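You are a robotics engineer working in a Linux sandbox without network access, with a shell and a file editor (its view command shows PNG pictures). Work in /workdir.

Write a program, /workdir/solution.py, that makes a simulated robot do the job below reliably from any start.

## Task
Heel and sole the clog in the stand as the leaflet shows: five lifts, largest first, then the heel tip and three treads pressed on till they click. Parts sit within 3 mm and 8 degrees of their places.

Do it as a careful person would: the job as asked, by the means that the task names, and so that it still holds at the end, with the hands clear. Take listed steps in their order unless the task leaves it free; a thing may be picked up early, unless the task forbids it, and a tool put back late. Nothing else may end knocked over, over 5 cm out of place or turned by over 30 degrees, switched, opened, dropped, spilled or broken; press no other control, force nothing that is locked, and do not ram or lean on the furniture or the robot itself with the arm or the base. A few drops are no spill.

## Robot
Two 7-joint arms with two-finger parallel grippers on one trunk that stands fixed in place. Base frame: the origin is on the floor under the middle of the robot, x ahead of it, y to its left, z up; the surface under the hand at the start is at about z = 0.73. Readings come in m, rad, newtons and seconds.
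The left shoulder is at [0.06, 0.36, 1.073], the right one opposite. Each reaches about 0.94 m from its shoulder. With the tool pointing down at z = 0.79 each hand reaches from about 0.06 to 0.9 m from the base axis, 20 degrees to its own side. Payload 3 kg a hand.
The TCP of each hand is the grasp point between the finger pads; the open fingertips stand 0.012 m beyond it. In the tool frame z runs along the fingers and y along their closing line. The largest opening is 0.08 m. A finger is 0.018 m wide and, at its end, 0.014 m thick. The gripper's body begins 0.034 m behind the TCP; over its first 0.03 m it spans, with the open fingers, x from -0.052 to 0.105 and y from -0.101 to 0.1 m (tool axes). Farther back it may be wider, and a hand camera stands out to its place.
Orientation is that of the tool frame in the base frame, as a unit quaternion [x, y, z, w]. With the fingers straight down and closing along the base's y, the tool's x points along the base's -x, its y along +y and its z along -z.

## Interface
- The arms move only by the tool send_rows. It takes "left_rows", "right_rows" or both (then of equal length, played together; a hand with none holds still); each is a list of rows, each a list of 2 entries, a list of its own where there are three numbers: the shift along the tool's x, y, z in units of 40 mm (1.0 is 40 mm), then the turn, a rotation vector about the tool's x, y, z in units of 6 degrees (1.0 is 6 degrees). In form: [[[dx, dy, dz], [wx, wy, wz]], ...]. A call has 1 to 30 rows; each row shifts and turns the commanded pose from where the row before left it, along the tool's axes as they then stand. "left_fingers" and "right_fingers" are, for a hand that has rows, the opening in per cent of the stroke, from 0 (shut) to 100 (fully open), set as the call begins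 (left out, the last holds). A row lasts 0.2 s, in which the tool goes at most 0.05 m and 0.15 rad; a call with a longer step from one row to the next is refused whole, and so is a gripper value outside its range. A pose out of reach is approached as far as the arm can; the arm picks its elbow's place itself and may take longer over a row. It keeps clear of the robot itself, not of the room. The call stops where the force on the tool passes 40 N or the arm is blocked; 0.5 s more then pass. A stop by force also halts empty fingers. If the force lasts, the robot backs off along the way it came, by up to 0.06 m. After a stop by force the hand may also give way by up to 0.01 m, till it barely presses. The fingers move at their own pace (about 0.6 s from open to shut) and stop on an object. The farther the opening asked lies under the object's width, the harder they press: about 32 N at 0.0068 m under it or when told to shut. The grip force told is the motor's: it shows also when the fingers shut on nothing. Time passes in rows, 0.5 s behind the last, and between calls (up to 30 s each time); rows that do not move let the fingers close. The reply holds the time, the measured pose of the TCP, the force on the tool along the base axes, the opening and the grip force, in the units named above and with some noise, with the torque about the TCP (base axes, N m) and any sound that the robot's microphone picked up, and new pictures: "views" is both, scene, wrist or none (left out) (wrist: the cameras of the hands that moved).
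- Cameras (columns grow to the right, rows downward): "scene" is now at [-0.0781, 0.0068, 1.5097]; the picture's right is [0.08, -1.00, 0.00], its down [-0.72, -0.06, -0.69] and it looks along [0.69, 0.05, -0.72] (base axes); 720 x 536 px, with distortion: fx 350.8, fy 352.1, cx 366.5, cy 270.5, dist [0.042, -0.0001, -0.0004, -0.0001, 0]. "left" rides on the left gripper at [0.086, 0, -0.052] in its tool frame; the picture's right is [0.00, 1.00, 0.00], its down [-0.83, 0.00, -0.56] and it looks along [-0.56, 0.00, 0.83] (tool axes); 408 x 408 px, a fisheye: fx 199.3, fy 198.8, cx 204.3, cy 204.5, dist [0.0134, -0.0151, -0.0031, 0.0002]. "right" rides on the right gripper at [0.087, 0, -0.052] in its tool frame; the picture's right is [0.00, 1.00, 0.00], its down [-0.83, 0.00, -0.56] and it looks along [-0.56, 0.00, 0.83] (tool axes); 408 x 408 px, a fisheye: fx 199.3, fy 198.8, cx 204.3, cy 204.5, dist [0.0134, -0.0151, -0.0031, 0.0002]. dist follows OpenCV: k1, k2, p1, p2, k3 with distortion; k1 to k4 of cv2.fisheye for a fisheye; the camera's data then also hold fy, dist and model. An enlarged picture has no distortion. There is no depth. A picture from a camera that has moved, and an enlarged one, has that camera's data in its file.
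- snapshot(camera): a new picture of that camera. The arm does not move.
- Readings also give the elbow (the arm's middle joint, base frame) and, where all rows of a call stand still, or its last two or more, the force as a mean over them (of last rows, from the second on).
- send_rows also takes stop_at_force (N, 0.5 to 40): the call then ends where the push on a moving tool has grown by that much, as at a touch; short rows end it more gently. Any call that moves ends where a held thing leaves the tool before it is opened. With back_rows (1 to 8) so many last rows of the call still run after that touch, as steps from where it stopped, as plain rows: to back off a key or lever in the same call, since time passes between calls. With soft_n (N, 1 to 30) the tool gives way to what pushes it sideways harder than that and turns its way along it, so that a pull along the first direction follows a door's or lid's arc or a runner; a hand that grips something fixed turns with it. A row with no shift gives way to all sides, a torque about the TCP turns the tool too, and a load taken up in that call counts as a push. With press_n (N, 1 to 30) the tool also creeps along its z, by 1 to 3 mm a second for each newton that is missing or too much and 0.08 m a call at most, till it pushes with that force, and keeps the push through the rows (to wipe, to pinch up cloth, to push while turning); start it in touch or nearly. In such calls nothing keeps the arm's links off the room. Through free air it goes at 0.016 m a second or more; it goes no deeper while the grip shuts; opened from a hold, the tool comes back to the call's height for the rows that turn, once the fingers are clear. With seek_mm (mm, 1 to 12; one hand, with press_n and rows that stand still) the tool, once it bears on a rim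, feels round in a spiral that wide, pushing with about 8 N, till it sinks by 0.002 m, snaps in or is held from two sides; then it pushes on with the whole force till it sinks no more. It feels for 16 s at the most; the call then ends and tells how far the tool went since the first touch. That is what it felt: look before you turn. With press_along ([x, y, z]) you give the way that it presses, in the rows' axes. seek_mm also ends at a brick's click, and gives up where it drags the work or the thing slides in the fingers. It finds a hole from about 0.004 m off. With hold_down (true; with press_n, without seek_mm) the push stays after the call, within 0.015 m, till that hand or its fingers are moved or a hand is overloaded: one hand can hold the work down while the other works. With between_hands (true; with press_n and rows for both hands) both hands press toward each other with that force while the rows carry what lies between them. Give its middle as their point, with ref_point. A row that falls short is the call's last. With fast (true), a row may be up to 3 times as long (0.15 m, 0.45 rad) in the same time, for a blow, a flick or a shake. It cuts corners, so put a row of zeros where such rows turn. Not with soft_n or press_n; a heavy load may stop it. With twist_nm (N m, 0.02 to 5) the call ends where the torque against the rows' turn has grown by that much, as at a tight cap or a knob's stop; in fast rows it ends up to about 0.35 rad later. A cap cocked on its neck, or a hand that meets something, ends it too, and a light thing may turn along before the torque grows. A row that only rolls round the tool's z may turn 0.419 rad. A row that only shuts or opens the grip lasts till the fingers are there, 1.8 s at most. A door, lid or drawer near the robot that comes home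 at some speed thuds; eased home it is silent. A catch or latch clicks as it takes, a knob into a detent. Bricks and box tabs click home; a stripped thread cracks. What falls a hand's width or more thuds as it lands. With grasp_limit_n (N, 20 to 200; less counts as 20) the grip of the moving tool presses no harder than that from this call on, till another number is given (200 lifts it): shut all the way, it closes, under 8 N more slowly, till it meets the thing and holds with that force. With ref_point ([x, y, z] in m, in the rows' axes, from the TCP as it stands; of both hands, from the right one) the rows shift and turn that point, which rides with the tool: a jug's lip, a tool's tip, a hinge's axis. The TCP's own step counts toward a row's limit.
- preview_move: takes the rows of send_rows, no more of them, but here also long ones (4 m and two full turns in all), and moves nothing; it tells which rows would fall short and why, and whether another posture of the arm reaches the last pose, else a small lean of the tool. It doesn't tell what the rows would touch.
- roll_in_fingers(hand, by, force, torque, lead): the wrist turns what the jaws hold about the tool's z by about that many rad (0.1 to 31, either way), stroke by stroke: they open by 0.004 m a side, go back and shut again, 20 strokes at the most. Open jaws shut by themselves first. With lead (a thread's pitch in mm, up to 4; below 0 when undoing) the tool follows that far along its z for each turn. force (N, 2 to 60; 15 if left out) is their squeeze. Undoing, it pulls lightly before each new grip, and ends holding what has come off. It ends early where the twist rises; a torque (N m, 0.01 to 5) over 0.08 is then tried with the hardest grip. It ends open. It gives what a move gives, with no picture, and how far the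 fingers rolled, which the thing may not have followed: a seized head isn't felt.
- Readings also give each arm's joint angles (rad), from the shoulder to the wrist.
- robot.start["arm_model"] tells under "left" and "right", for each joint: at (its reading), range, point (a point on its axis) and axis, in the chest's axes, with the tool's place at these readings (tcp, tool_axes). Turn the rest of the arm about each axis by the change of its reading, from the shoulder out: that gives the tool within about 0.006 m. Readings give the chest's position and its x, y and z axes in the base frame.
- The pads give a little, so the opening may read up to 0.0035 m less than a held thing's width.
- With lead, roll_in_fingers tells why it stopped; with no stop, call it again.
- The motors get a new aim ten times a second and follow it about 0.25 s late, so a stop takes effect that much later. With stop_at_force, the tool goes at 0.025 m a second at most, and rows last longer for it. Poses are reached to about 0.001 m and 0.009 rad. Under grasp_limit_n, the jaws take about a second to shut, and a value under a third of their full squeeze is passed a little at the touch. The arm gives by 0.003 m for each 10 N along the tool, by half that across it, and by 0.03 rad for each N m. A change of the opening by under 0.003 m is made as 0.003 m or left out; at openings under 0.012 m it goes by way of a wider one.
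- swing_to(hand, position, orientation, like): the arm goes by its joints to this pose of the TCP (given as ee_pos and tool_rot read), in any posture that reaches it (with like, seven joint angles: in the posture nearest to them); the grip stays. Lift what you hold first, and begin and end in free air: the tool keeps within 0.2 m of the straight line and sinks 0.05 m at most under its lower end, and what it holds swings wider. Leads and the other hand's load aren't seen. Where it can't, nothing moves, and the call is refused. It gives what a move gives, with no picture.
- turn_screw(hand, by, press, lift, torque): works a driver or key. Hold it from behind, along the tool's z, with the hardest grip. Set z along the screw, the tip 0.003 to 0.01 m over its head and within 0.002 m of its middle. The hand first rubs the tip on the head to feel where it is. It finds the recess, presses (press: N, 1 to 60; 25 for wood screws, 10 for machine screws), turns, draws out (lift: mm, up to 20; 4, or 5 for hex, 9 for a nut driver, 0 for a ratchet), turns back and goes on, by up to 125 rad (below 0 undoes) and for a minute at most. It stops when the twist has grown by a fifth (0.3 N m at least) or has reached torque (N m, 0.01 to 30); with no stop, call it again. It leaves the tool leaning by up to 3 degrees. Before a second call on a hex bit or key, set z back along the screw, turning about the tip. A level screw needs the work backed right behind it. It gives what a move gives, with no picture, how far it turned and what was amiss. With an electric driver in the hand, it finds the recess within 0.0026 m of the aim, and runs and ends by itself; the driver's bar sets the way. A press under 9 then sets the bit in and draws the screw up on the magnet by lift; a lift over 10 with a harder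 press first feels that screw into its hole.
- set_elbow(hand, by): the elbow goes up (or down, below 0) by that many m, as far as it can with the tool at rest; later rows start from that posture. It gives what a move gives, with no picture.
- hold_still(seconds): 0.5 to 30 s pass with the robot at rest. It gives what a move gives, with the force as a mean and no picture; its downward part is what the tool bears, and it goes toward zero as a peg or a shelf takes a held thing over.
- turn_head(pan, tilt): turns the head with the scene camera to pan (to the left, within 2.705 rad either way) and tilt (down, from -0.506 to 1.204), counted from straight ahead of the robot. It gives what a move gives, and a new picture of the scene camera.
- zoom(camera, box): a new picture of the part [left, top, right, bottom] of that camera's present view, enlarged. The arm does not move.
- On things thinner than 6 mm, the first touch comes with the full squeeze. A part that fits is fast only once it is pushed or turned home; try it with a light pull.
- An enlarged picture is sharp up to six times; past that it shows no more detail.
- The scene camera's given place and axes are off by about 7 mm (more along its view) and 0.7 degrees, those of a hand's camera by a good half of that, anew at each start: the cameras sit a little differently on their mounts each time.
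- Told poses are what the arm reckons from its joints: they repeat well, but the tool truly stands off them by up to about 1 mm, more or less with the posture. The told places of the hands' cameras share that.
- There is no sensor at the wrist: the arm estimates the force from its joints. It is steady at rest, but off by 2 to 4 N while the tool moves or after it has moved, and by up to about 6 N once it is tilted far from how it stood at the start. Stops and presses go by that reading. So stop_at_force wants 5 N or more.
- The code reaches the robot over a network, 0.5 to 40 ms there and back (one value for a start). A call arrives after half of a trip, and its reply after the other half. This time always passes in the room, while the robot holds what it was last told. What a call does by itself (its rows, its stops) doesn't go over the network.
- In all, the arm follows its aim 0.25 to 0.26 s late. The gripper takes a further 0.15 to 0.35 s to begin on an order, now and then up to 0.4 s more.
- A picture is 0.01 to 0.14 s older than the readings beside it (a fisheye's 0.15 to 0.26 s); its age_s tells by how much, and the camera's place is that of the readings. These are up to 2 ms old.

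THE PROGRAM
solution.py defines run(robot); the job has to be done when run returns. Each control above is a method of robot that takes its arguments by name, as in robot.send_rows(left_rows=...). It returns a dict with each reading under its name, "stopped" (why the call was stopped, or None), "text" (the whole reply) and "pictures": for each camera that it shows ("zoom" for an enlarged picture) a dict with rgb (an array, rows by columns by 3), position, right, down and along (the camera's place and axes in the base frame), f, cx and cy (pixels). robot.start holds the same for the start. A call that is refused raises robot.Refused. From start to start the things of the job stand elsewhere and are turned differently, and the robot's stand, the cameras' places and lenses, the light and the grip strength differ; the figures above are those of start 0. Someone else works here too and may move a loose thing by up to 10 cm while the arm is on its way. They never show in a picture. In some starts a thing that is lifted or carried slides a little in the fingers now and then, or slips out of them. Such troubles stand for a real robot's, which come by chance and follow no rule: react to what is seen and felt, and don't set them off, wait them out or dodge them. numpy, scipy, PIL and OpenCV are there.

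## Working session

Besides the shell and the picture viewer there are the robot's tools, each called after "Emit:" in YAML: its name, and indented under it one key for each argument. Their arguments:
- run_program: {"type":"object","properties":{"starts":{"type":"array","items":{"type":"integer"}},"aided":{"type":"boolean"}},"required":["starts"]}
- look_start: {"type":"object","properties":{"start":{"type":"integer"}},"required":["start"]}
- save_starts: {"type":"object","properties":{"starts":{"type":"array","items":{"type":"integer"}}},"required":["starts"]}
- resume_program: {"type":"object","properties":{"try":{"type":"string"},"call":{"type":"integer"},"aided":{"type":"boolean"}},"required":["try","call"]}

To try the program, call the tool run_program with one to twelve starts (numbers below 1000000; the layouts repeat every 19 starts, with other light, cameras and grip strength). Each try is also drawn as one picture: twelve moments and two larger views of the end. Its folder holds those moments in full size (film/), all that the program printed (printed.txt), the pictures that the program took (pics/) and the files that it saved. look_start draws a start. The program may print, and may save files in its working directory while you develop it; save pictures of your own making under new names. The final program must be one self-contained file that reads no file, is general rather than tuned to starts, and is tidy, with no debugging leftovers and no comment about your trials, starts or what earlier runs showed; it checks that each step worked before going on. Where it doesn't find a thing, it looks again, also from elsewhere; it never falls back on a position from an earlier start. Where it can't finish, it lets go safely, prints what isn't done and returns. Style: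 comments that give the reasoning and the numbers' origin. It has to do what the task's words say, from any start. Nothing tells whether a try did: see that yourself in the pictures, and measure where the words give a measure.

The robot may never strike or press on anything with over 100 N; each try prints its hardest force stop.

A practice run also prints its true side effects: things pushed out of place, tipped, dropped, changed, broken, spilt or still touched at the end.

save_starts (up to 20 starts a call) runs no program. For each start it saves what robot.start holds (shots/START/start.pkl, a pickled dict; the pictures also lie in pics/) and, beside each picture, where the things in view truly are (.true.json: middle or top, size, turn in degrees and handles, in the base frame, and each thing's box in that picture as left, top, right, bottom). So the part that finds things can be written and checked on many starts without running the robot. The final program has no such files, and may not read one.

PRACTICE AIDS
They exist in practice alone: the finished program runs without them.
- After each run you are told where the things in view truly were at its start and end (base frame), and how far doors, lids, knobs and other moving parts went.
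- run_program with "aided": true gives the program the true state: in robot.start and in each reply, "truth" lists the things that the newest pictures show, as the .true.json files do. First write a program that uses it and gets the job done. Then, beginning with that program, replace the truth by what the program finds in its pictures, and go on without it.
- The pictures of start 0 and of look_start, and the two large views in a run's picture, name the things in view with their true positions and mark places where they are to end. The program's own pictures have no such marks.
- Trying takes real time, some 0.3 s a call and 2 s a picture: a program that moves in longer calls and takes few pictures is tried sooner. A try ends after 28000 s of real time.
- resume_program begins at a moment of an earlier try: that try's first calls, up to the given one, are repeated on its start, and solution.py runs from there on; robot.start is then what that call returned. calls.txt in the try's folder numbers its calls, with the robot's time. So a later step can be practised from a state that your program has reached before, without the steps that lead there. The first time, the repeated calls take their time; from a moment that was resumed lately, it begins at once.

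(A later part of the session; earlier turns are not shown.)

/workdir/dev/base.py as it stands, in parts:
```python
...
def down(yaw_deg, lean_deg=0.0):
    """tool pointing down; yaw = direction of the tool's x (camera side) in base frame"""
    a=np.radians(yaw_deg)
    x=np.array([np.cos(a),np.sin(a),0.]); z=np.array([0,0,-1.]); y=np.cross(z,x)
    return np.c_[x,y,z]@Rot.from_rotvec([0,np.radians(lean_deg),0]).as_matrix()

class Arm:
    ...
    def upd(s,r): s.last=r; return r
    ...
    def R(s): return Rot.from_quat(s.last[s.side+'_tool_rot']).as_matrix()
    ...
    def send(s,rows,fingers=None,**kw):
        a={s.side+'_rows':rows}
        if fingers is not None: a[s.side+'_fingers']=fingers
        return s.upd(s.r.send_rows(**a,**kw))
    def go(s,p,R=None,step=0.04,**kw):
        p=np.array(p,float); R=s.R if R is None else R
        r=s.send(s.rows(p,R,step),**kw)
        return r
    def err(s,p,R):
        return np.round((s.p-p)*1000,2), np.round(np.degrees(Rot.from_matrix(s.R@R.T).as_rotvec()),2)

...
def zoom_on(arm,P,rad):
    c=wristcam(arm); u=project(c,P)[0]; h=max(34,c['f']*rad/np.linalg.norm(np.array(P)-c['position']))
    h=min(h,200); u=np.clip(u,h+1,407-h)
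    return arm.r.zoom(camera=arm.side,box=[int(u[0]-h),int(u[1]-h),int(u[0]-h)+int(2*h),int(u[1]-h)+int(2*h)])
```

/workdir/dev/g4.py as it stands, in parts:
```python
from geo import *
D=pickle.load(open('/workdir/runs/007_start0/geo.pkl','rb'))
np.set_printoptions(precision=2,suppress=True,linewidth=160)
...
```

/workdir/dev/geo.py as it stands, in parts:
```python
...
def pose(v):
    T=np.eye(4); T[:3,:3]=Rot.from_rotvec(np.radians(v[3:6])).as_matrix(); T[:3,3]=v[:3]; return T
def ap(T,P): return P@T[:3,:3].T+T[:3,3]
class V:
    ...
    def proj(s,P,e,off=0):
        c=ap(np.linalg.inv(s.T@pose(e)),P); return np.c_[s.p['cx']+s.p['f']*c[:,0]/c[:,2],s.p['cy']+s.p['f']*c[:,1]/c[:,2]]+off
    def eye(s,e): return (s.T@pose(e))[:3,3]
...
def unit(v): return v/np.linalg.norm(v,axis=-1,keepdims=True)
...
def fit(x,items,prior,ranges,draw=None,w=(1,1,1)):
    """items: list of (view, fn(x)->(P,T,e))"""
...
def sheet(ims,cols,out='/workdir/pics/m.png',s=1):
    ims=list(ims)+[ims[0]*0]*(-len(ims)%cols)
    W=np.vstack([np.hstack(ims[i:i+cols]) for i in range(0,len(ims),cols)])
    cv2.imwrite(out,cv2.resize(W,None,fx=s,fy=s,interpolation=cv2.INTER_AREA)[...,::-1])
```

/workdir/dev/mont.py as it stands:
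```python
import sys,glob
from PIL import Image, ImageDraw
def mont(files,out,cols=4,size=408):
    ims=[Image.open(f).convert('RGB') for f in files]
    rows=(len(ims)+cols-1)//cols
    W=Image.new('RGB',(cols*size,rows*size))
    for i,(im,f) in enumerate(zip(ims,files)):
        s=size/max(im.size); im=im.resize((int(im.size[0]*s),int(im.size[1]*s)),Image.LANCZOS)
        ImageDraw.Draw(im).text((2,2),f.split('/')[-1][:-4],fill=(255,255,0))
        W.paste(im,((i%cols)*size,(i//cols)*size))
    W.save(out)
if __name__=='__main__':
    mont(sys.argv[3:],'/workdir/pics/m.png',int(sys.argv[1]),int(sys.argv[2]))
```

View /workdir/pics/m.png

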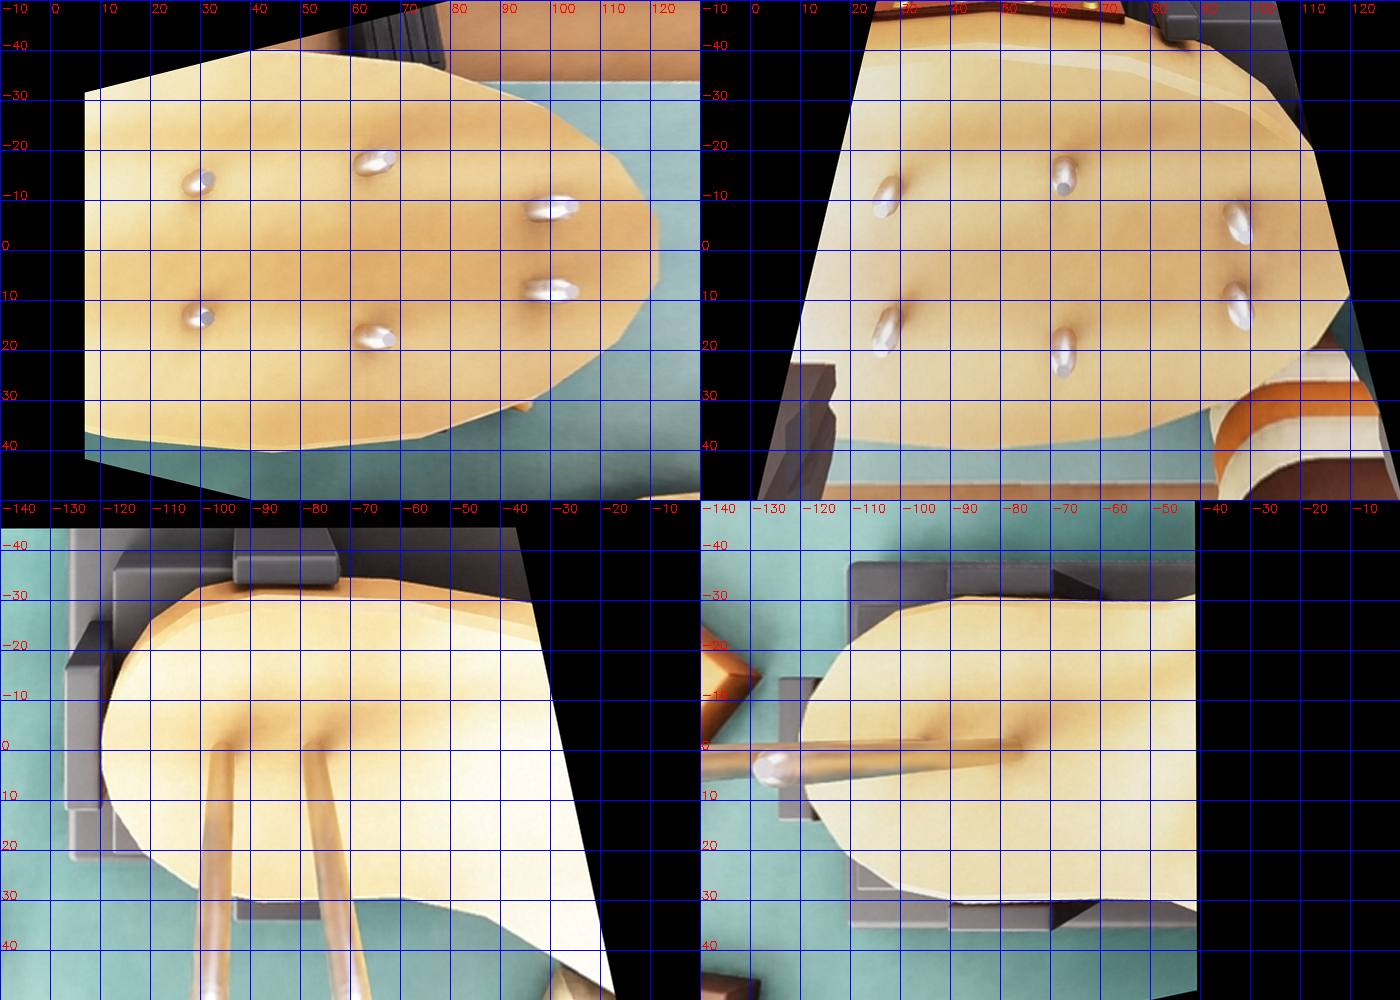

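```bash
cd /workdir/dev; cat > g5.py <<'E'
from geo import *
import json,glob
D=pickle.load(open('/workdir/runs/007_start0/geo.pkl','rb'))
np.set_printoptions(precision=2,suppress=True,linewidth=160)
e=np.array([5.03,-.3,3.7,.255,.05,.12])
L=[V(p) for n,s,p,_,_ in D if s=='left' and n in('pins','studs')]
for k in ('005','007','009','012','016'):
    p=json.load(open(f'/workdir/runs/004_start0/pics/{k}_zoom.json')); p['rgb']=cv2.imread(f'/workdir/runs/004_start0/pics/{k}_zoom.png')[...,::-1].copy(); L.append(V(p))
S=np.array([[-120,5,776],[-112,19.5,776],[-102,27,776],[-88,30,776],[-62,29,776],[-47,28,781],[-30,29,798],[-10,33,818],[12,37.5,826],[44,40,826],[73.5,37,826],[97,29,826],[112,18.5,826],[120,6,826]],float)
n=len(S)
x=np.r_[624.62,29.6,-90,1.5,3,S.ravel(),e]
def mk(v):
    keep={}
    def fn(x):
        T=pose([x[0],x[1],0,0,0,x[2]]); e=x[-6:]; eye=ap(np.linalg.inv(T),v.eye(e)); s=x[5:-6].reshape(-1,3)
        poly=np.r_[s*[1,-1,1],s[::-1]]; f=np.linspace(.15,.85,5)[:,None]
        A=np.vstack([a+f*(b-a) for a,b in zip(poly,np.roll(poly,-1,0))]); t=np.repeat(unit(np.roll(poly,-1,0)-poly),5,0)
        N=unit(np.cross(t,[0,0,1.])); B=A+np.sign(A[:,1:2])*[0,x[3],0]-[0,0,x[4]]; C=B-[0,0,12]
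        m=unit(np.cross(t,eye-A)); m*=np.sign((m*N).sum(1))[:,None]
        K=np.array([A,B,C]); i=(K*m).sum(2).argmax(0)
        P=K[np.minimum(i,1),np.arange(len(A))]
        return ap(T,P),t@T[:3,:3].T,e
    return fn
sg=np.r_[.02,.02,.01,1,1,np.array([[1,1,.02] if (a<-60 or a>10) else [3,3,3] for a in S[:,0]]).ravel(),.2,.2,.2,.02,.02,.02]
x,m,ims=fit(x,[(v,mk(v)) for v in L],(x.copy(),sg),[8,6,5,4,3,3])
print(m,x[:5],x[5:-6].reshape(-1,3),x[-6:],sep='\n')
sheet([ims[i] for i in (0,2,4,8,10,12,14,15,16,17,18,19)],4)
E
python3 g5.py
```

```text
0.23222443670793597
[624.62  29.6  -90.01   2.01   1.98]
[[-119.93    6.69  776.  ]
 [-112.4    18.79  776.01]
 [-101.99   26.05  776.  ]
 [ -87.93   29.08  776.  ]
 [ -60.6    28.07  776.  ]
 [ -45.24   27.07  781.78]
 [ -27.15   28.1   797.66]
 [  -3.05   33.41  822.07]
 [  11.8    36.14  826.  ]
 [  44.53   39.03  825.99]
 [  74.18   36.28  825.99]
 [  97.59   28.25  826.  ]
 [ 112.08   18.01  826.  ]
 [ 119.99    6.08  826.  ]]
[ 5.06 -0.02  3.59  0.29  0.04  0.14]
```

View /workdir/pics/m.png

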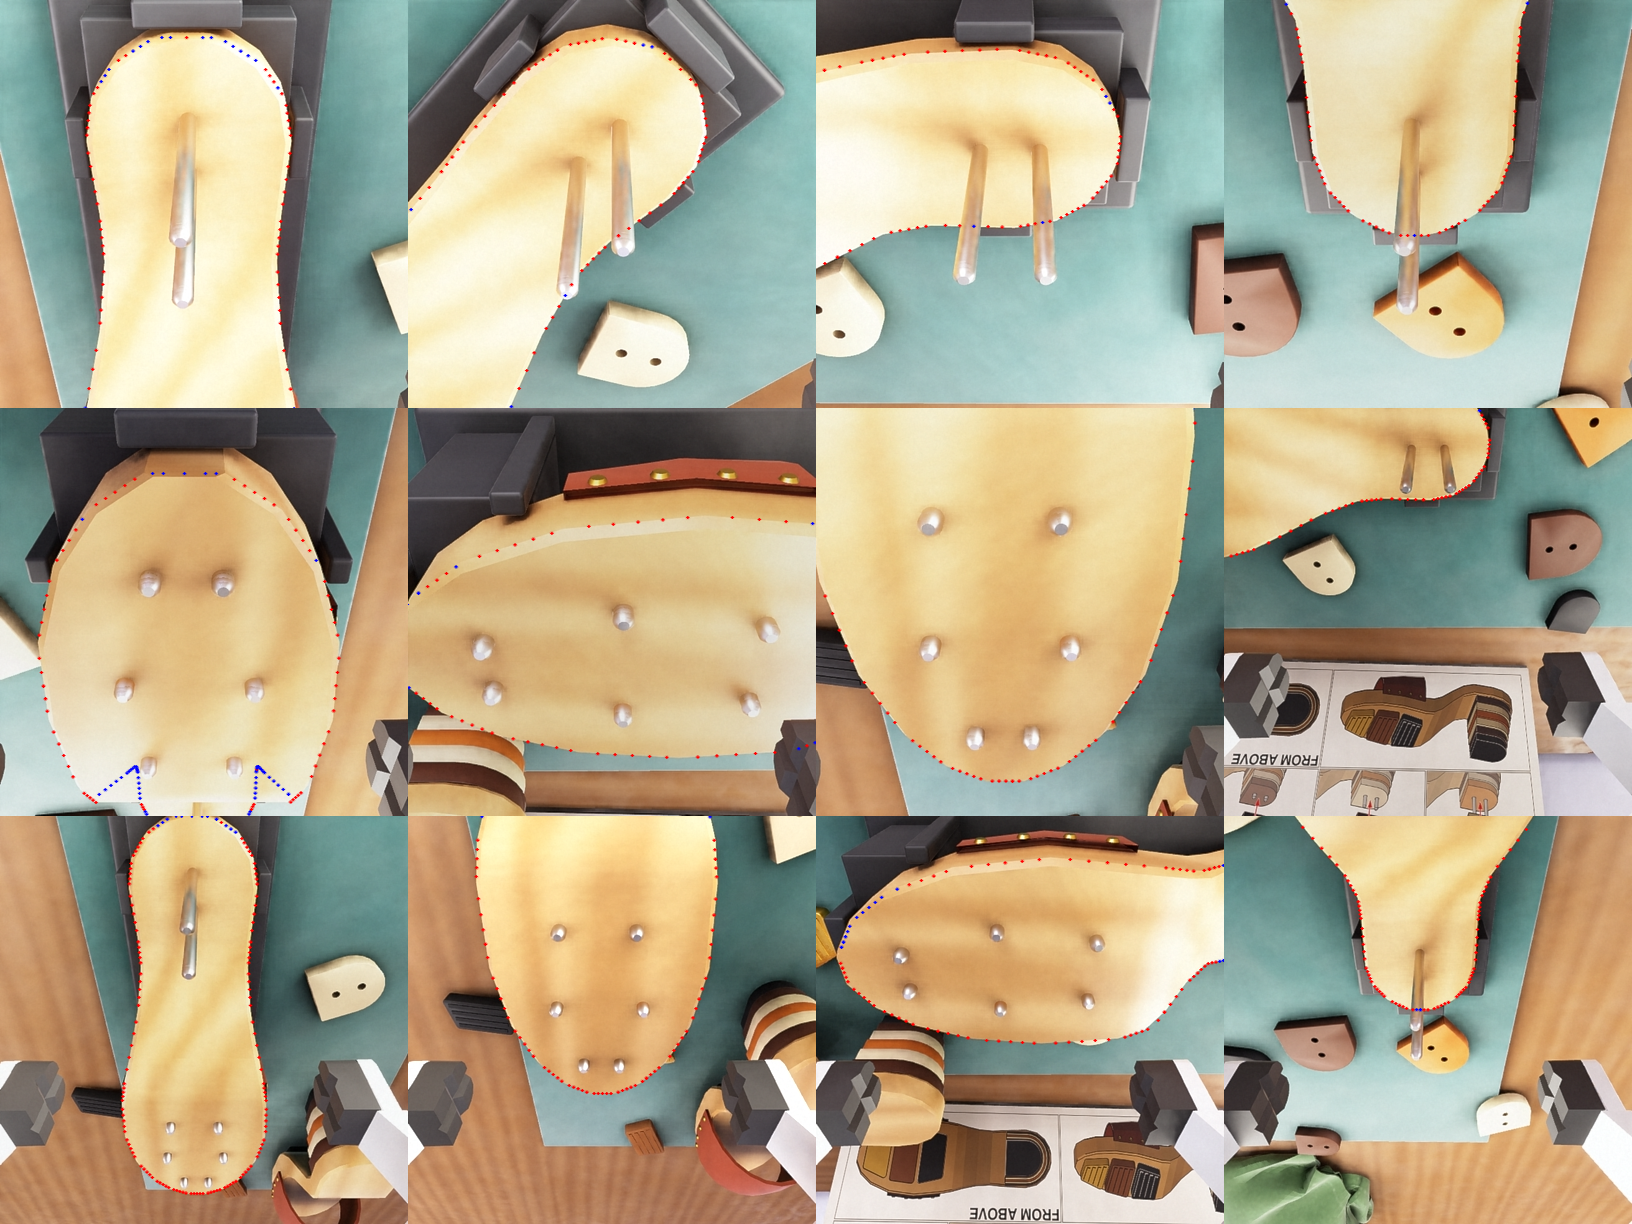

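```bash
cd /workdir; cat > dev/e4.py <<'E'
Z=[[[0,0,0],[0,0,0]]]
def run(robot):
    L=Arm(robot,'left'); R=Arm(robot,'right')
    def show(A,tag):
        r=A.last; s=A.side
        print(tag,r['time'],np.round(A.p*1000,1),r[s+'_ft_force'],r[s+'_grip_width'],r[s+'_grasp_force'],r['stopped'],{k:v for k,v in r.items() if 'sound' in k or 'heard' in k})
    def exact(A,p,Rm,tag=None):
        A.go(p,Rm); A.send(Z*2)
        for i in range(2):
            if tag: print(tag,A.err(p,Rm))
            A.go(p,Rm)
        if tag: print(tag,A.err(p,Rm))
    R.go([0.35,-0.45,1.05],down(180))
    pv=robot.preview_move(left_rows=[[[-10,0,8],[0,0,0]],[[0,0,0],[0,0,25]]]); print({k:v for k,v in pv.items() if k not in('pictures','truth')})
    a=np.radians(-82.06); g=np.array([.7095+.010*np.cos(a),.2213+.010*np.sin(a),.7495])
    exact(L,g+[0,0,.1],down(97.94),'above')
    exact(L,g+[0,0,.02],down(97.94)); L.go(g,down(97.94),step=.005,stop_at_force=8); show(L,'down')
    L.send(Z*2); show(L,'still')
    L.send(Z*6,fingers=0); show(L,'shut')
    L.go(L.p+[0,0,.13]); show(L,'up')
    robot.zoom(camera='left',box=[124,200,284,360])
    t=np.array([.62462,.0296+.089-.010,.880])
    exact(L,t,down(90),'hover'); robot.zoom(camera='left',box=[114,160,294,340])
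    exact(L,t-[0,0,.030],down(90)); robot.zoom(camera='left',box=[124,200,284,360])
    for z in (.84,.83,.815,.801):
        L.go([t[0],t[1],z],down(90),step=.004,stop_at_force=8); show(L,'in')
    robot.zoom(camera='left',box=[124,200,284,360])
    L.send(Z*4,fingers=90); show(L,'open'); L.go(L.p+[0,0,.06]); robot.zoom(camera='left',box=[124,120,284,280])
    L.go([0.55,0.2,0.9],down(90)); L.go([0.55,0.2,0.9],down(90,-90))
    a=np.radians(100.66); g=np.array([.6557,-.1582,.7495])
    R.go([.6,-.2,.9],down(180))
    exact(R,g+[0,0,.13],down(100.66)); exact(R,g+[0,0,.1],down(100.66))
    print(R.last['right_joint angles'])
    a=np.radians(-160.7); g=np.array([.6637,-.3019,.7495])
    exact(R,g+[0,0,.1],down(199.3)); exact(R,g+[0,0,.02],down(199.3)); R.go(g,down(199.3),step=.005,stop_at_force=8); show(R,'down')
    R.send(Z*6,fingers=0); show(R,'shut'); R.go(R.p+[0,0,.13]); show(R,'up'); robot.zoom(camera='right',box=[124,200,284,360])
    R.go([0.55,0.02,0.95],down(270)); R.go([0.55,0.02,0.92],down(270,-60)); 
    zoom_on(L,R.p+R.R[:,2]*.01,.045); print(R.p,R.R)
    R.go([0.55,0.0,0.95],down(270))
    t=np.array([.6241,.0296-.062,.880])
    exact(R,t,down(270)); robot.zoom(camera='right',box=[114,160,294,340])
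    exact(R,t-[0,0,.030],down(270)); robot.zoom(camera='right',box=[124,200,284,360])
    R.go([t[0],t[1],.835],down(270),step=.003,stop_at_force=8); show(R,'touch'); print(R.last['text'])
    R.send(Z*3); show(R,'still')
    R.send(Z*8,press_n=20); show(R,'press'); print(R.last['text']); robot.zoom(camera='right',box=[124,200,284,360])
    R.send(Z*4,fingers=90); show(R,'open'); R.go(R.p+[0,0,.04]); robot.zoom(camera='right',box=[124,140,284,300])
E
cat dev/base.py dev/e4.py > solution.py
```

```text
(no output)
```

Emit:
run_program:
  starts: [0]
  aided: true

```text
start 0: the program ran to its end; ended at 84 s after 77 calls; force stops 0; side effects: none; picture: runs/008_start0/film.png
truly, at the start (base frame, m): largest heel lift middle [0.71, 0.223, 0.741], turned -82.0 degrees; large heel lift middle [0.543, 0.323, 0.74], turned 98.0 degrees; medium heel lift middle [0.611, 0.227, 0.741], turned -51.0 degrees; small heel lift middle [0.733, 0.031, 0.741], turned -156.0 degrees; smallest heel lift middle [0.741, 0.381, 0.741], turned -8.0 degrees; black heel tip middle [0.783, 0.25, 0.741], turned -10.0 degrees; ball tread middle [0.529, -0.12, 0.738], turned 88.0 degrees; front tread middle [0.665, -0.302, 0.741], turned -161.0 degrees; toe plate middle [0.657, -0.158, 0.741], turned 101.0 degrees; unfinished wooden clog middle [0.625, 0.03, 0.792], turned -90.0 degrees; iron shoe stand middle [0.625, 0.03, 0.774], turned -90.0 degrees; finished wooden clog middle [0.752, -0.195, 0.778], turned -90.0 degrees; teal work mat middle [0.68, 0.03, 0.733], turned -90.0 degrees
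truly, at the end (base frame, m): largest heel lift middle [0.625, 0.12, 0.781], turned -90.0 degrees; large heel lift middle [0.543, 0.323, 0.74], turned 98.0 degrees; medium heel lift middle [0.611, 0.227, 0.741], turned -51.0 degrees; small heel lift middle [0.733, 0.031, 0.741], turned -156.0 degrees; smallest heel lift middle [0.741, 0.381, 0.741], turned -8.0 degrees; black heel tip middle [0.783, 0.25, 0.741], turned -10.0 degrees; ball tread middle [0.529, -0.12, 0.738], turned 88.0 degrees; front tread middle [0.626, -0.032, 0.831], turned -90.0 degrees; toe plate middle [0.657, -0.158, 0.741], turned 101.0 degrees; unfinished wooden clog middle [0.626, 0.03, 0.792], turned -90.0 degrees; iron shoe stand middle [0.625, 0.03, 0.774], turned -90.0 degrees; teal work mat middle [0.68, 0.03, 0.733], turned -90.0 degrees; finished wooden clog middle [0.752, -0.195, 0.778], turned -90.0 degrees; clog leaflet middle [0.96, 0.01, 0.863], turned -93.0 degrees
-9.99994998e-01  1.74481483e-03]
 [-5.01330121e-01  1.87087370e-04  8.65256075e-01]
 [-8.65252073e-01 -3.15747454e-03 -5.01327120e-01]]
touch 77.4 [624.4 -31.7 840.1] [0.9, 2.1, -1.4] 0.0559 32.6 stopped in row 5 (right hand): the force on the tool changed by as much as was asked; the commanded pose now lies on the row's line, as far along as the tool got {}
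time: 77.4
left_ee_pos: [0.5503, 0.1992, 0.9003]
left_tool_rot: [0.502, 0.501, -0.5, 0.498]
left_ft_force: [2.8, -0.5, -1.7]
left_ft_torque: [-0.05, 0.13, -0.13]
left_grip_width: 0.072
left_grasp_force: 0.1
left_joint angles: [-0.623, 0.616, 0.545, 2.211, 1.292, 1.354, -2.698]
left_elbow: [0.28, 0.4649, 1.2899]
right_ee_pos: [0.6244, -0.0317, 0.8401]
right_tool_rot: [0.707, -0.707, -0.001, -0.001]
right_ft_force: [0.9, 2.1, -1.4]
right_ft_torque: [0.01, 0.09, -0.09]
right_grip_width: 0.0559
right_grasp_force: 32.6
right_joint angles: [0.262, 0.642, 0.288, 1.801, -0.253, 0.733, -0.887]
right_elbow: [0.298, -0.2721, 1.2789]
right joints allow a turn about the tool's z of: [3.665, -3.142]
chest position: [0.0001, 0.0, 1.073]
chest axes: [[1.0, 0.0, 0.0], [0.0, 1.0, 0.0], [0.0, 0.0, 1.0]]
head pan, tilt: [0.079, 0.803]
stopped in row 5 (right hand): the force on the tool changed by as much as was asked; the commanded pose now lies on the row's line, as far along as the tool got
still 78.5 [624.4 -31.7 840.1] [1.2, 2.3, -1.7] 0.0559 32.6 None {}
press 80.6 [625.  -31.3 838.3] [-4.1, -1.5, 18.9] 0.0559 32.0 None {'heard': 'snap'}
time: 80.6
left_ee_pos: [0.5503, 0.1993, 0.9003]
left_tool_rot: [0.502, 0.5, -0.5, 0.497]
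left_ft_force: [2.9, -0.5, -1.8]
left_mean force: [2.85, -0.48, -1.86]
left_ft_torque: [-0.07, 0.14, -0.14]
left_grip_width: 0.072
left_grasp_force: 0.1
left_joint angles: [-0.623, 0.616, 0.545, 2.211, 1.292, 1.354, -2.698]
left_elbow: [0.28, 0.4649, 1.2899]
right_ee_pos: [0.625, -0.0313, 0.8383]
right_tool_rot: [0.708, -0.706, -0.003, -0.004]
right_ft_force: [-4.1, -1.5, 18.9]
right_mean force: [-3.4, -1.42, 16.71]
right_ft_torque: [0.23, 0.28, 0.04]
right_grip_width: 0.0559
right_grasp_force: 32.0
right_joint angles: [0.257, 0.648, 0.29, 1.801, -0.251, 0.723, -0.894]
right_elbow: [0.2989, -0.273, 1.277]
right joints allow a turn about the tool's z of: [3.665, -3.142]
chest position: [-0.0004, -0.0001, 1.073]
chest axes: [[1.0, 0.0, 0.0006], [0.0, 1.0, 0.0001], [-0.0006, -0.0001, 1.0]]
head pan, tilt: [0.079, 0.803]
heard: snap
open 83.2 [625.1 -31.5 838.6] [0.8, 1.4, -2.7] 0.0718 0.1 None {}
```

```bash
cd /workdir; python3 dev/mont.py 4 408 $(ls runs/008_start0/pics/*.png | grep -v /000_ )
```

```text
(no output)
```

View /workdir/pics/m.png

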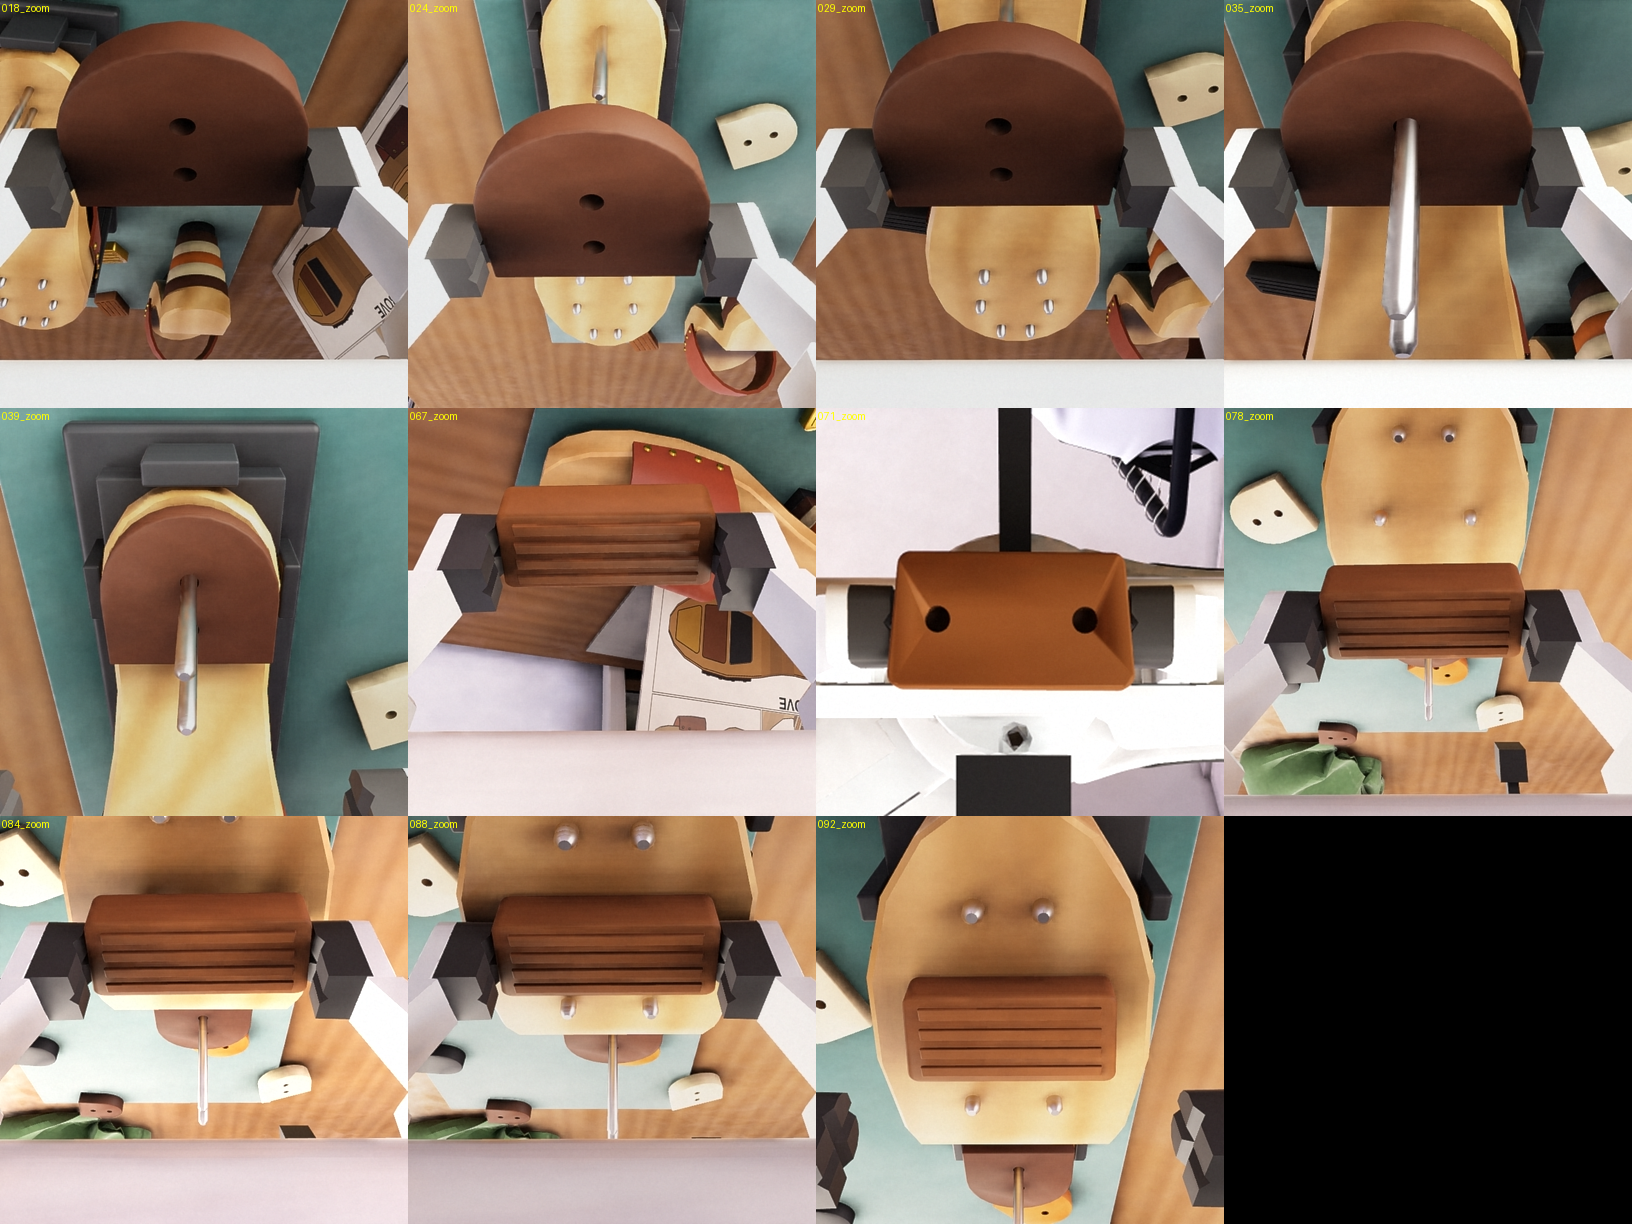

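```bash
cd /workdir; cat > dev/e5.py <<'E'
Z=[[[0,0,0],[0,0,0]]]
def run(robot):
    L=Arm(robot,'left'); R=Arm(robot,'right')
    R.go([0.35,-0.45,1.05],down(180))
    C=[L.p,L.R]
    def mv(p,Rm,step=.04,extra=0,**kw):
        p=np.array(p); p0,R0=C; rv=Rot.from_matrix(R0.T@Rm).as_rotvec()
        n=int(max(1,np.ceil(np.linalg.norm(p-p0)/step),np.ceil(np.linalg.norm(rv)/.13))); out=[];Rk=R0
        for k in range(n):
            out.append([list(map(float,Rk.T@(p-p0)/n/0.04)),list(map(float,np.degrees(rv)/n/6))]); Rk=Rk@Rot.from_rotvec(rv/n).as_matrix()
        L.send(out+Z*extra,**kw); C[:]=p,Rm; print('mv',L.last['time'],*L.err(p,Rm),L.last['left_ft_force'])
    def st(n=2): L.send(Z*n); print('   still',L.last['time'],*L.err(*C))
    mv([.6,.25,.9],down(90)); st(); st(); st(5)
    mv([.6,.25,.86],down(90)); st(); st()
    mv([.6,.25,.85],down(90),.003); st()
    for i in range(4): mv(C[0]+[.0003,0,0],down(90)); 
    for i in range(4): mv(C[0]-[0,0,.004],down(90),.002,stop_at_force=8)
    st()
    for i in range(3): mv(C[0]+[0,0,.01],down(90),.004); st()
    mv([.7,.3,.9],down(200,20),extra=2); st()
    mv([.6,.2,.9],down(20),extra=2); st()
    mv([.6,.25,.86],down(90),extra=2); st()
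    mv([.6,.25,.83],down(90),.003); st()
    r=robot.hold_still(seconds=3); L.upd(r); print(L.err(*C))
    for i in range(3):
        r=robot.snapshot(camera='left'); print(r['pictures']['left']['position'],r['pictures']['left']['along'],r.get('left_ee_pos'),r.get('time'))
    print(r.keys())
    print(robot.preview_move(left_rows=[[[0,0,0],[0,0,25]]]))
    print(robot.preview_move(left_rows=[[[0,0,0],[0,0,29]]]))
    print(robot.preview_move(left_rows=[[[0,0,0],[0,0,-33]]]))
    print(robot.preview_move(left_rows=[[[0,0,0],[0,0,5]]]))
    print(robot.preview_move(right_rows=[[[0,10,0],[0,0,0]],[[-6,6,4],[0,0,0]]]))
E
cat dev/base.py dev/e5.py > solution.py
```

```text
(no output)
```

Emit:
run_program:
  starts: [0]

```text
start 0: the program ran to its end; ended at 51 s after 42 calls; force stops 0; side effects: none; picture: runs/009_start0/film.png
truly, at the start (base frame, m): largest heel lift middle [0.71, 0.223, 0.741], turned -82.0 degrees; large heel lift middle [0.543, 0.323, 0.74], turned 98.0 degrees; medium heel lift middle [0.611, 0.227, 0.741], turned -51.0 degrees; small heel lift middle [0.733, 0.031, 0.741], turned -156.0 degrees; smallest heel lift middle [0.741, 0.381, 0.741], turned -8.0 degrees; black heel tip middle [0.783, 0.25, 0.741], turned -10.0 degrees; ball tread middle [0.529, -0.12, 0.738], turned 88.0 degrees; front tread middle [0.665, -0.302, 0.741], turned -161.0 degrees; toe plate middle [0.657, -0.158, 0.741], turned 101.0 degrees; unfinished wooden clog middle [0.625, 0.03, 0.792], turned -90.0 degrees; iron shoe stand middle [0.625, 0.03, 0.774], turned -90.0 degrees; finished wooden clog middle [0.752, -0.195, 0.778], turned -90.0 degrees; teal work mat middle [0.68, 0.03, 0.733], turned -90.0 degrees
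truly, at the end (base frame, m): largest heel lift middle [0.71, 0.223, 0.741], turned -82.0 degrees; large heel lift middle [0.543, 0.323, 0.74], turned 98.0 degrees; medium heel lift middle [0.611, 0.227, 0.741], turned -51.0 degrees; small heel lift middle [0.733, 0.031, 0.741], turned -156.0 degrees; smallest heel lift middle [0.741, 0.381, 0.741], turned -8.0 degrees; black heel tip middle [0.783, 0.25, 0.741], turned -10.0 degrees; ball tread middle [0.529, -0.12, 0.738], turned 88.0 degrees; front tread middle [0.665, -0.302, 0.741], turned -161.0 degrees; toe plate middle [0.657, -0.158, 0.741], turned 101.0 degrees; unfinished wooden clog middle [0.625, 0.03, 0.792], turned -90.0 degrees; teal work mat middle [0.68, 0.03, 0.733], turned -90.0 degrees; iron shoe stand middle [0.625, 0.03, 0.774], turned -90.0 degrees; green shorts middle [0.796, 0.562, 0.763], its own corners (two of the hem, then the upper outer ends) [[0.751, 0.573, 0.731], [0.759, 0.444, 0.731], [0.864, 0.444, 0.736], [0.889, 0.593, 0.732]], the middle of its top edge [0.816, 0.487, 0.731], 18% lying open; clog leaflet middle [0.96, 0.01, 0.863], turned -93.0 degrees
[0.   0.16 0.16]
   still 11.7 [-0.1  0.   0.7] [0.   0.16 0.16]
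mv 13.0 [0.1 0.1 0.6] [0.   0.16 0.16] [1.1, 0.3, -0.5]
   still 13.9 [0.  0.1 0.7] [0.   0.16 0.16]
mv 14.6 [-0.3  0.1  0.6] [0.   0.16 0.16] [1.3, 0.3, -0.4]
mv 15.3 [0.3 0.3 0.7] [0.   0.16 0.16] [0.9, 0.7, -0.6]
mv 16.0 [-0.1  0.2  0.6] [0.   0.16 0.16] [0.9, 0.7, -0.6]
mv 16.7 [-0.4  0.2  0.7] [0.   0.16 0.16] [0.9, 0.7, -0.6]
mv 17.8 [-0.4  0.2  0. ] [0.   0.16 0.16] [1.4, 0.4, -0.1]
mv 18.9 [-0.5  0.3  0.8] [0.   0.16 0.16] [1.6, 0.5, -0.2]
mv 20.0 [-0.4  0.2  1.1] [0.   0.16 0.16] [-0.1, 0.4, -0.5]
mv 21.1 [0.  0.1 1. ] [0.   0.16 0.16] [-0.2, 0.0, 0.4]
   still 22.0 [-0.1  0.1  1.1] [0.   0.16 0.16]
mv 23.1 [-0.5  0.2  0.7] [0.   0.16 0.16] [0.9, 0.8, -1.1]
   still 24.0 [-0.3  0.2  0.7] [0.   0.16 0.16]
mv 25.1 [-0.5 -0.2  0.9] [0.   0.16 0.16] [1.3, 0.2, -0.1]
   still 26.0 [-0.5 -0.2  0.8] [0.   0.16 0.16]
mv 27.1 [-0.1 -0.2  0.7] [0.   0.   0.16] [1.3, -0.8, -1.2]
   still 28.1 [-0.2 -0.3  0.5] [0.   0.16 0.16]
mv 32.0 [-0.4  0.4  0.4] [-0.03 -0.12  0.24] [-0.8, 0.0, -1.3]
   still 32.9 [-0.3  0.3  0.6] [-0.03 -0.12  0.24]
mv 38.8 [0.3 0.1 0.9] [ 0.04 -0.23  0.04] [0.7, 0.3, -0.2]
   still 39.7 [0.2 0.1 0.9] [ 0.04 -0.23  0.04]
mv 42.6 [ 0.3 -0.1  0.5] [-0.32  0.    0.08] [1.8, 0.0, 0.2]
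   still 43.5 [0.3 0.  0.7] [-0.32  0.    0.  ]
mv 46.2 [0.3 0.8 0.9] [-0.32  0.    0.  ] [0.1, -0.3, -1.0]
   still 47.1 [0.3 0.8 0.8] [-0.32  0.    0.  ]
(array([0.3, 0.8, 0.8]), array([-0.32,  0.  ,  0.  ]))
[0.6002 0.3371 0.8836] [-2.000e-04 -5.657e-01 -8.246e-01] None None
[0.6002 0.3371 0.8836] [-2.000e-04 -5.657e-01 -8.246e-01] None None
[0.6002 0.3371 0.8836] [-2.000e-04 -5.657e-01 -8.246e-01] None None
dict_keys(['stopped', 'text', 'taken', 'pictures'])
{'stopped': None, 'text': 'every row is in reach', 'every row is in reach': '', 'pictures': {}}
{'stopped': None, 'text': 'every row is in reach', 'every row is in reach': '', 'pictures': {}}
{'stopped': None, 'text': 'every row is in reach', 'every row is in reach': '', 'pictures': {}}
{'stopped': None, 'text': 'every row is in reach', 'every row is in reach': '', 'pictures': {}}
{'stopped': None, 'text': 'right hand would fall short: row 2 (row 2: the arm would meet the other arm; short by 0.217 m and 0.0 rad; no clear posture reaches the last pose from here)', 'right hand would fall short': 'row 2 (row 2: the arm would meet the other arm; short by 0.217 m and 0.0 rad; no clear posture reaches the last pose from here)', 'pictures': {}}
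```

```bash
cd /workdir; head -c 2600 runs/009_start0/printed.txt
```

```text
mv 5.6 [-0.5  0.1  1. ] [ 0.    0.   -0.16] [0.9, 0.0, -0.5]
   still 6.5 [-0.5  0.1  0.7] [0.   0.16 0.16]
   still 7.4 [-0.5  0.1  0.7] [0.   0.16 0.16]
   still 8.9 [-0.5  0.1  0.7] [0.   0.16 0.16]
mv 9.8 [ 0.  -0.1  0.3] [0.   0.16 0.16] [0.6, 0.4, 0.0]
   still 10.8 [-0.1  0.   0.7] [0.   0.16 0.16]
   still 11.7 [-0.1  0.   0.7] [0.   0.16 0.16]
mv 13.0 [0.1 0.1 0.6] [0.   0.16 0.16] [1.1, 0.3, -0.5]
   still 13.9 [0.  0.1 0.7] [0.   0.16 0.16]
mv 14.6 [-0.3  0.1  0.6] [0.   0.16 0.16] [1.3, 0.3, -0.4]
mv 15.3 [0.3 0.3 0.7] [0.   0.16 0.16] [0.9, 0.7, -0.6]
mv 16.0 [-0.1  0.2  0.6] [0.   0.16 0.16] [0.9, 0.7, -0.6]
mv 16.7 [-0.4  0.2  0.7] [0.   0.16 0.16] [0.9, 0.7, -0.6]
mv 17.8 [-0.4  0.2  0. ] [0.   0.16 0.16] [1.4, 0.4, -0.1]
mv 18.9 [-0.5  0.3  0.8] [0.   0.16 0.16] [1.6, 0.5, -0.2]
mv 20.0 [-0.4  0.2  1.1] [0.   0.16 0.16] [-0.1, 0.4, -0.5]
mv 21.1 [0.  0.1 1. ] [0.   0.16 0.16] [-0.2, 0.0, 0.4]
   still 22.0 [-0.1  0.1  1.1] [0.   0.16 0.16]
mv 23.1 [-0.5  0.2  0.7] [0.   0.16 0.16] [0.9, 0.8, -1.1]
   still 24.0 [-0.3  0.2  0.7] [0.   0.16 0.16]
mv 25.1 [-0.5 -0.2  0.9] [0.   0.16 0.16] [1.3, 0.2, -0.1]
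   still 26.0 [-0.5 -0.2  0.8] [0.   0.16 0.16]
mv 27.1 [-0.1 -0.2  0.7] [0.   0.   0.16] [1.3, -0.8, -1.2]
   still 28.1 [-0.2 -0.3  0.5] [0.   0.16 0.16]
mv 32.0 [-0.4  0.4  0.4] [-0.03 -0.12  0.24] [-0.8, 0.0, -1.3]
   still 32.9 [-0.3  0.3  0.6] [-0.03 -0.12  0.24]
mv 38.8 [0.3 0.1 0.9] [ 0.04 -0.23  0.04] [0.7, 0.3, -0.2]
   still 39.7 [0.2 0.1 0.9] [ 0.04 -0.23  0.04]
mv 42.6 [ 0.3 -0.1  0.5] [-0.32  0.    0.08] [1.8, 0.0, 0.2]
   still 43.5 [0.3 0.  0.7] [-0.32  0.    0.  ]
mv 46.2 [0.3 0.8 0.9] [-0.32  0.    0.  ] [0.1, -0.3, -1.0]
   still 47.1 [0.3 0.8 0.8] [-0.32  0.    0.  ]
(array([0.3, 0.8, 0.8]), array([-0.32,  0.  ,  0.  ]))
[0.6002 0.3371 0.8836] [-2.000e-04 -5.657e-01 -8.246e-01] None None
[0.6002 0.3371 0.8836] [-2.000e-04 -5.657e-01 -8.246e-01] None None
[0.6002 0.3371 0.8836] [-2.000e-04 -5.657e-01 -8.246e-01] None None
dict_keys(['stopped', 'text', 'taken', 'pictures'])
{'stopped': None, 'text': 'every row is in reach', 'every row is in reach': '', 'pictures': {}}
{'stopped': None, 'text': 'every row is in reach', 'every row is in reach': '', 'pictures': {}}
{'stopped': None, 'text': 'every row is in reach', 'every row is in reach': '', 'pictures': {}}
{'stopped': None, 'text': 'every row is in reach', 'every row is in reach': '', 'pictures': {}}
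{'stopped': None, 'text': 'right hand would fall short: row 2 (row 2: the arm would meet the other arm; short by 0.217 m and 0.0 rad; no clear posture reaches the last pose f
```

```bash
cd /workdir/dev; cat > g6.py <<'E'
from geo import *
import json,glob
np.set_printoptions(precision=2,suppress=True,linewidth=160)
e=np.array([5.03,-.3,3.7,.255,.05,.12])
D=pickle.load(open('/workdir/runs/007_start0/geo.pkl','rb'))
M=[]
for n,s,p,tp,tR in D:
    T=np.eye(4);T[:3,:3]=tR;T[:3,3]=tp*1000; M.append((s,np.linalg.inv(T)@V(p).T))
for side in('left','right'):
    m=np.mean([b for a,b in M if a==side],0); print(side,m[:3,3],m[:3,:3].round(4).tolist())
m=np.mean([b for a,b in M if a=='left'],0)
def load(f):
    p=json.load(open(f+'.json')); p['rgb']=cv2.imread(f+'.png')[...,::-1].copy(); v=V(p); v.T=m; return v
v=load('/workdir/runs/005_start0/pics/064_zoom'); w=32
def seg(a,b): return np.linspace(a,b,30)
im=cv2.resize(v.rgb,None,fx=3,fy=3,interpolation=cv2.INTER_CUBIC)
for k in(-1,1):
    y0,y1=k*w/2,k*(w/2+9)
    for a,b in [((9,y0,12),(9,y1,12)),((9,y1,12),(9,y1,-6)),((9,y0,-6),(9,y1,-6)),((-9,y0,-6),(-9,y1,-6)),((9,y1,-6),(-9,y1,-6)),((9,y0,12),(9,y0,-6))]:
        for u in v.proj(seg(a,b),e): cv2.circle(im,(int(u[0]*3+1),int(u[1]*3+1)),1,(255,0,0),-1)
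v=load('/workdir/runs/004_start0/pics/009_zoom'); w=80
im2=cv2.resize(v.rgb,None,fx=3,fy=3,interpolation=cv2.INTER_CUBIC)
for k in(-1,1):
    y0,y1=k*w/2,k*(w/2+9)
    for a,b in [((9,y0,12),(9,y1,12)),((9,y1,12),(9,y1,-6)),((9,y0,-6),(9,y1,-6)),((-9,y0,-6),(-9,y1,-6)),((9,y1,-6),(-9,y1,-6)),((9,y0,12),(9,y0,-6))]:
        for u in v.proj(seg(a,b),e): cv2.circle(im2,(int(u[0]*3+1),int(u[1]*3+1)),1,(255,0,0),-1)
sheet([im[200:700],im2[680:1180]],1)
E
python3 g6.py
```

```text
left [ 86.39   0.02 -53.11] [[-0.0008, -0.8271, -0.5621], [1.0, -0.001, -0.0], [-0.0005, -0.5621, 0.8271]]
right [ 87.33  -0.2  -52.26] [[-0.0009, -0.8272, -0.562], [1.0, -0.0012, 0.0001], [-0.0008, -0.562, 0.8272]]
```

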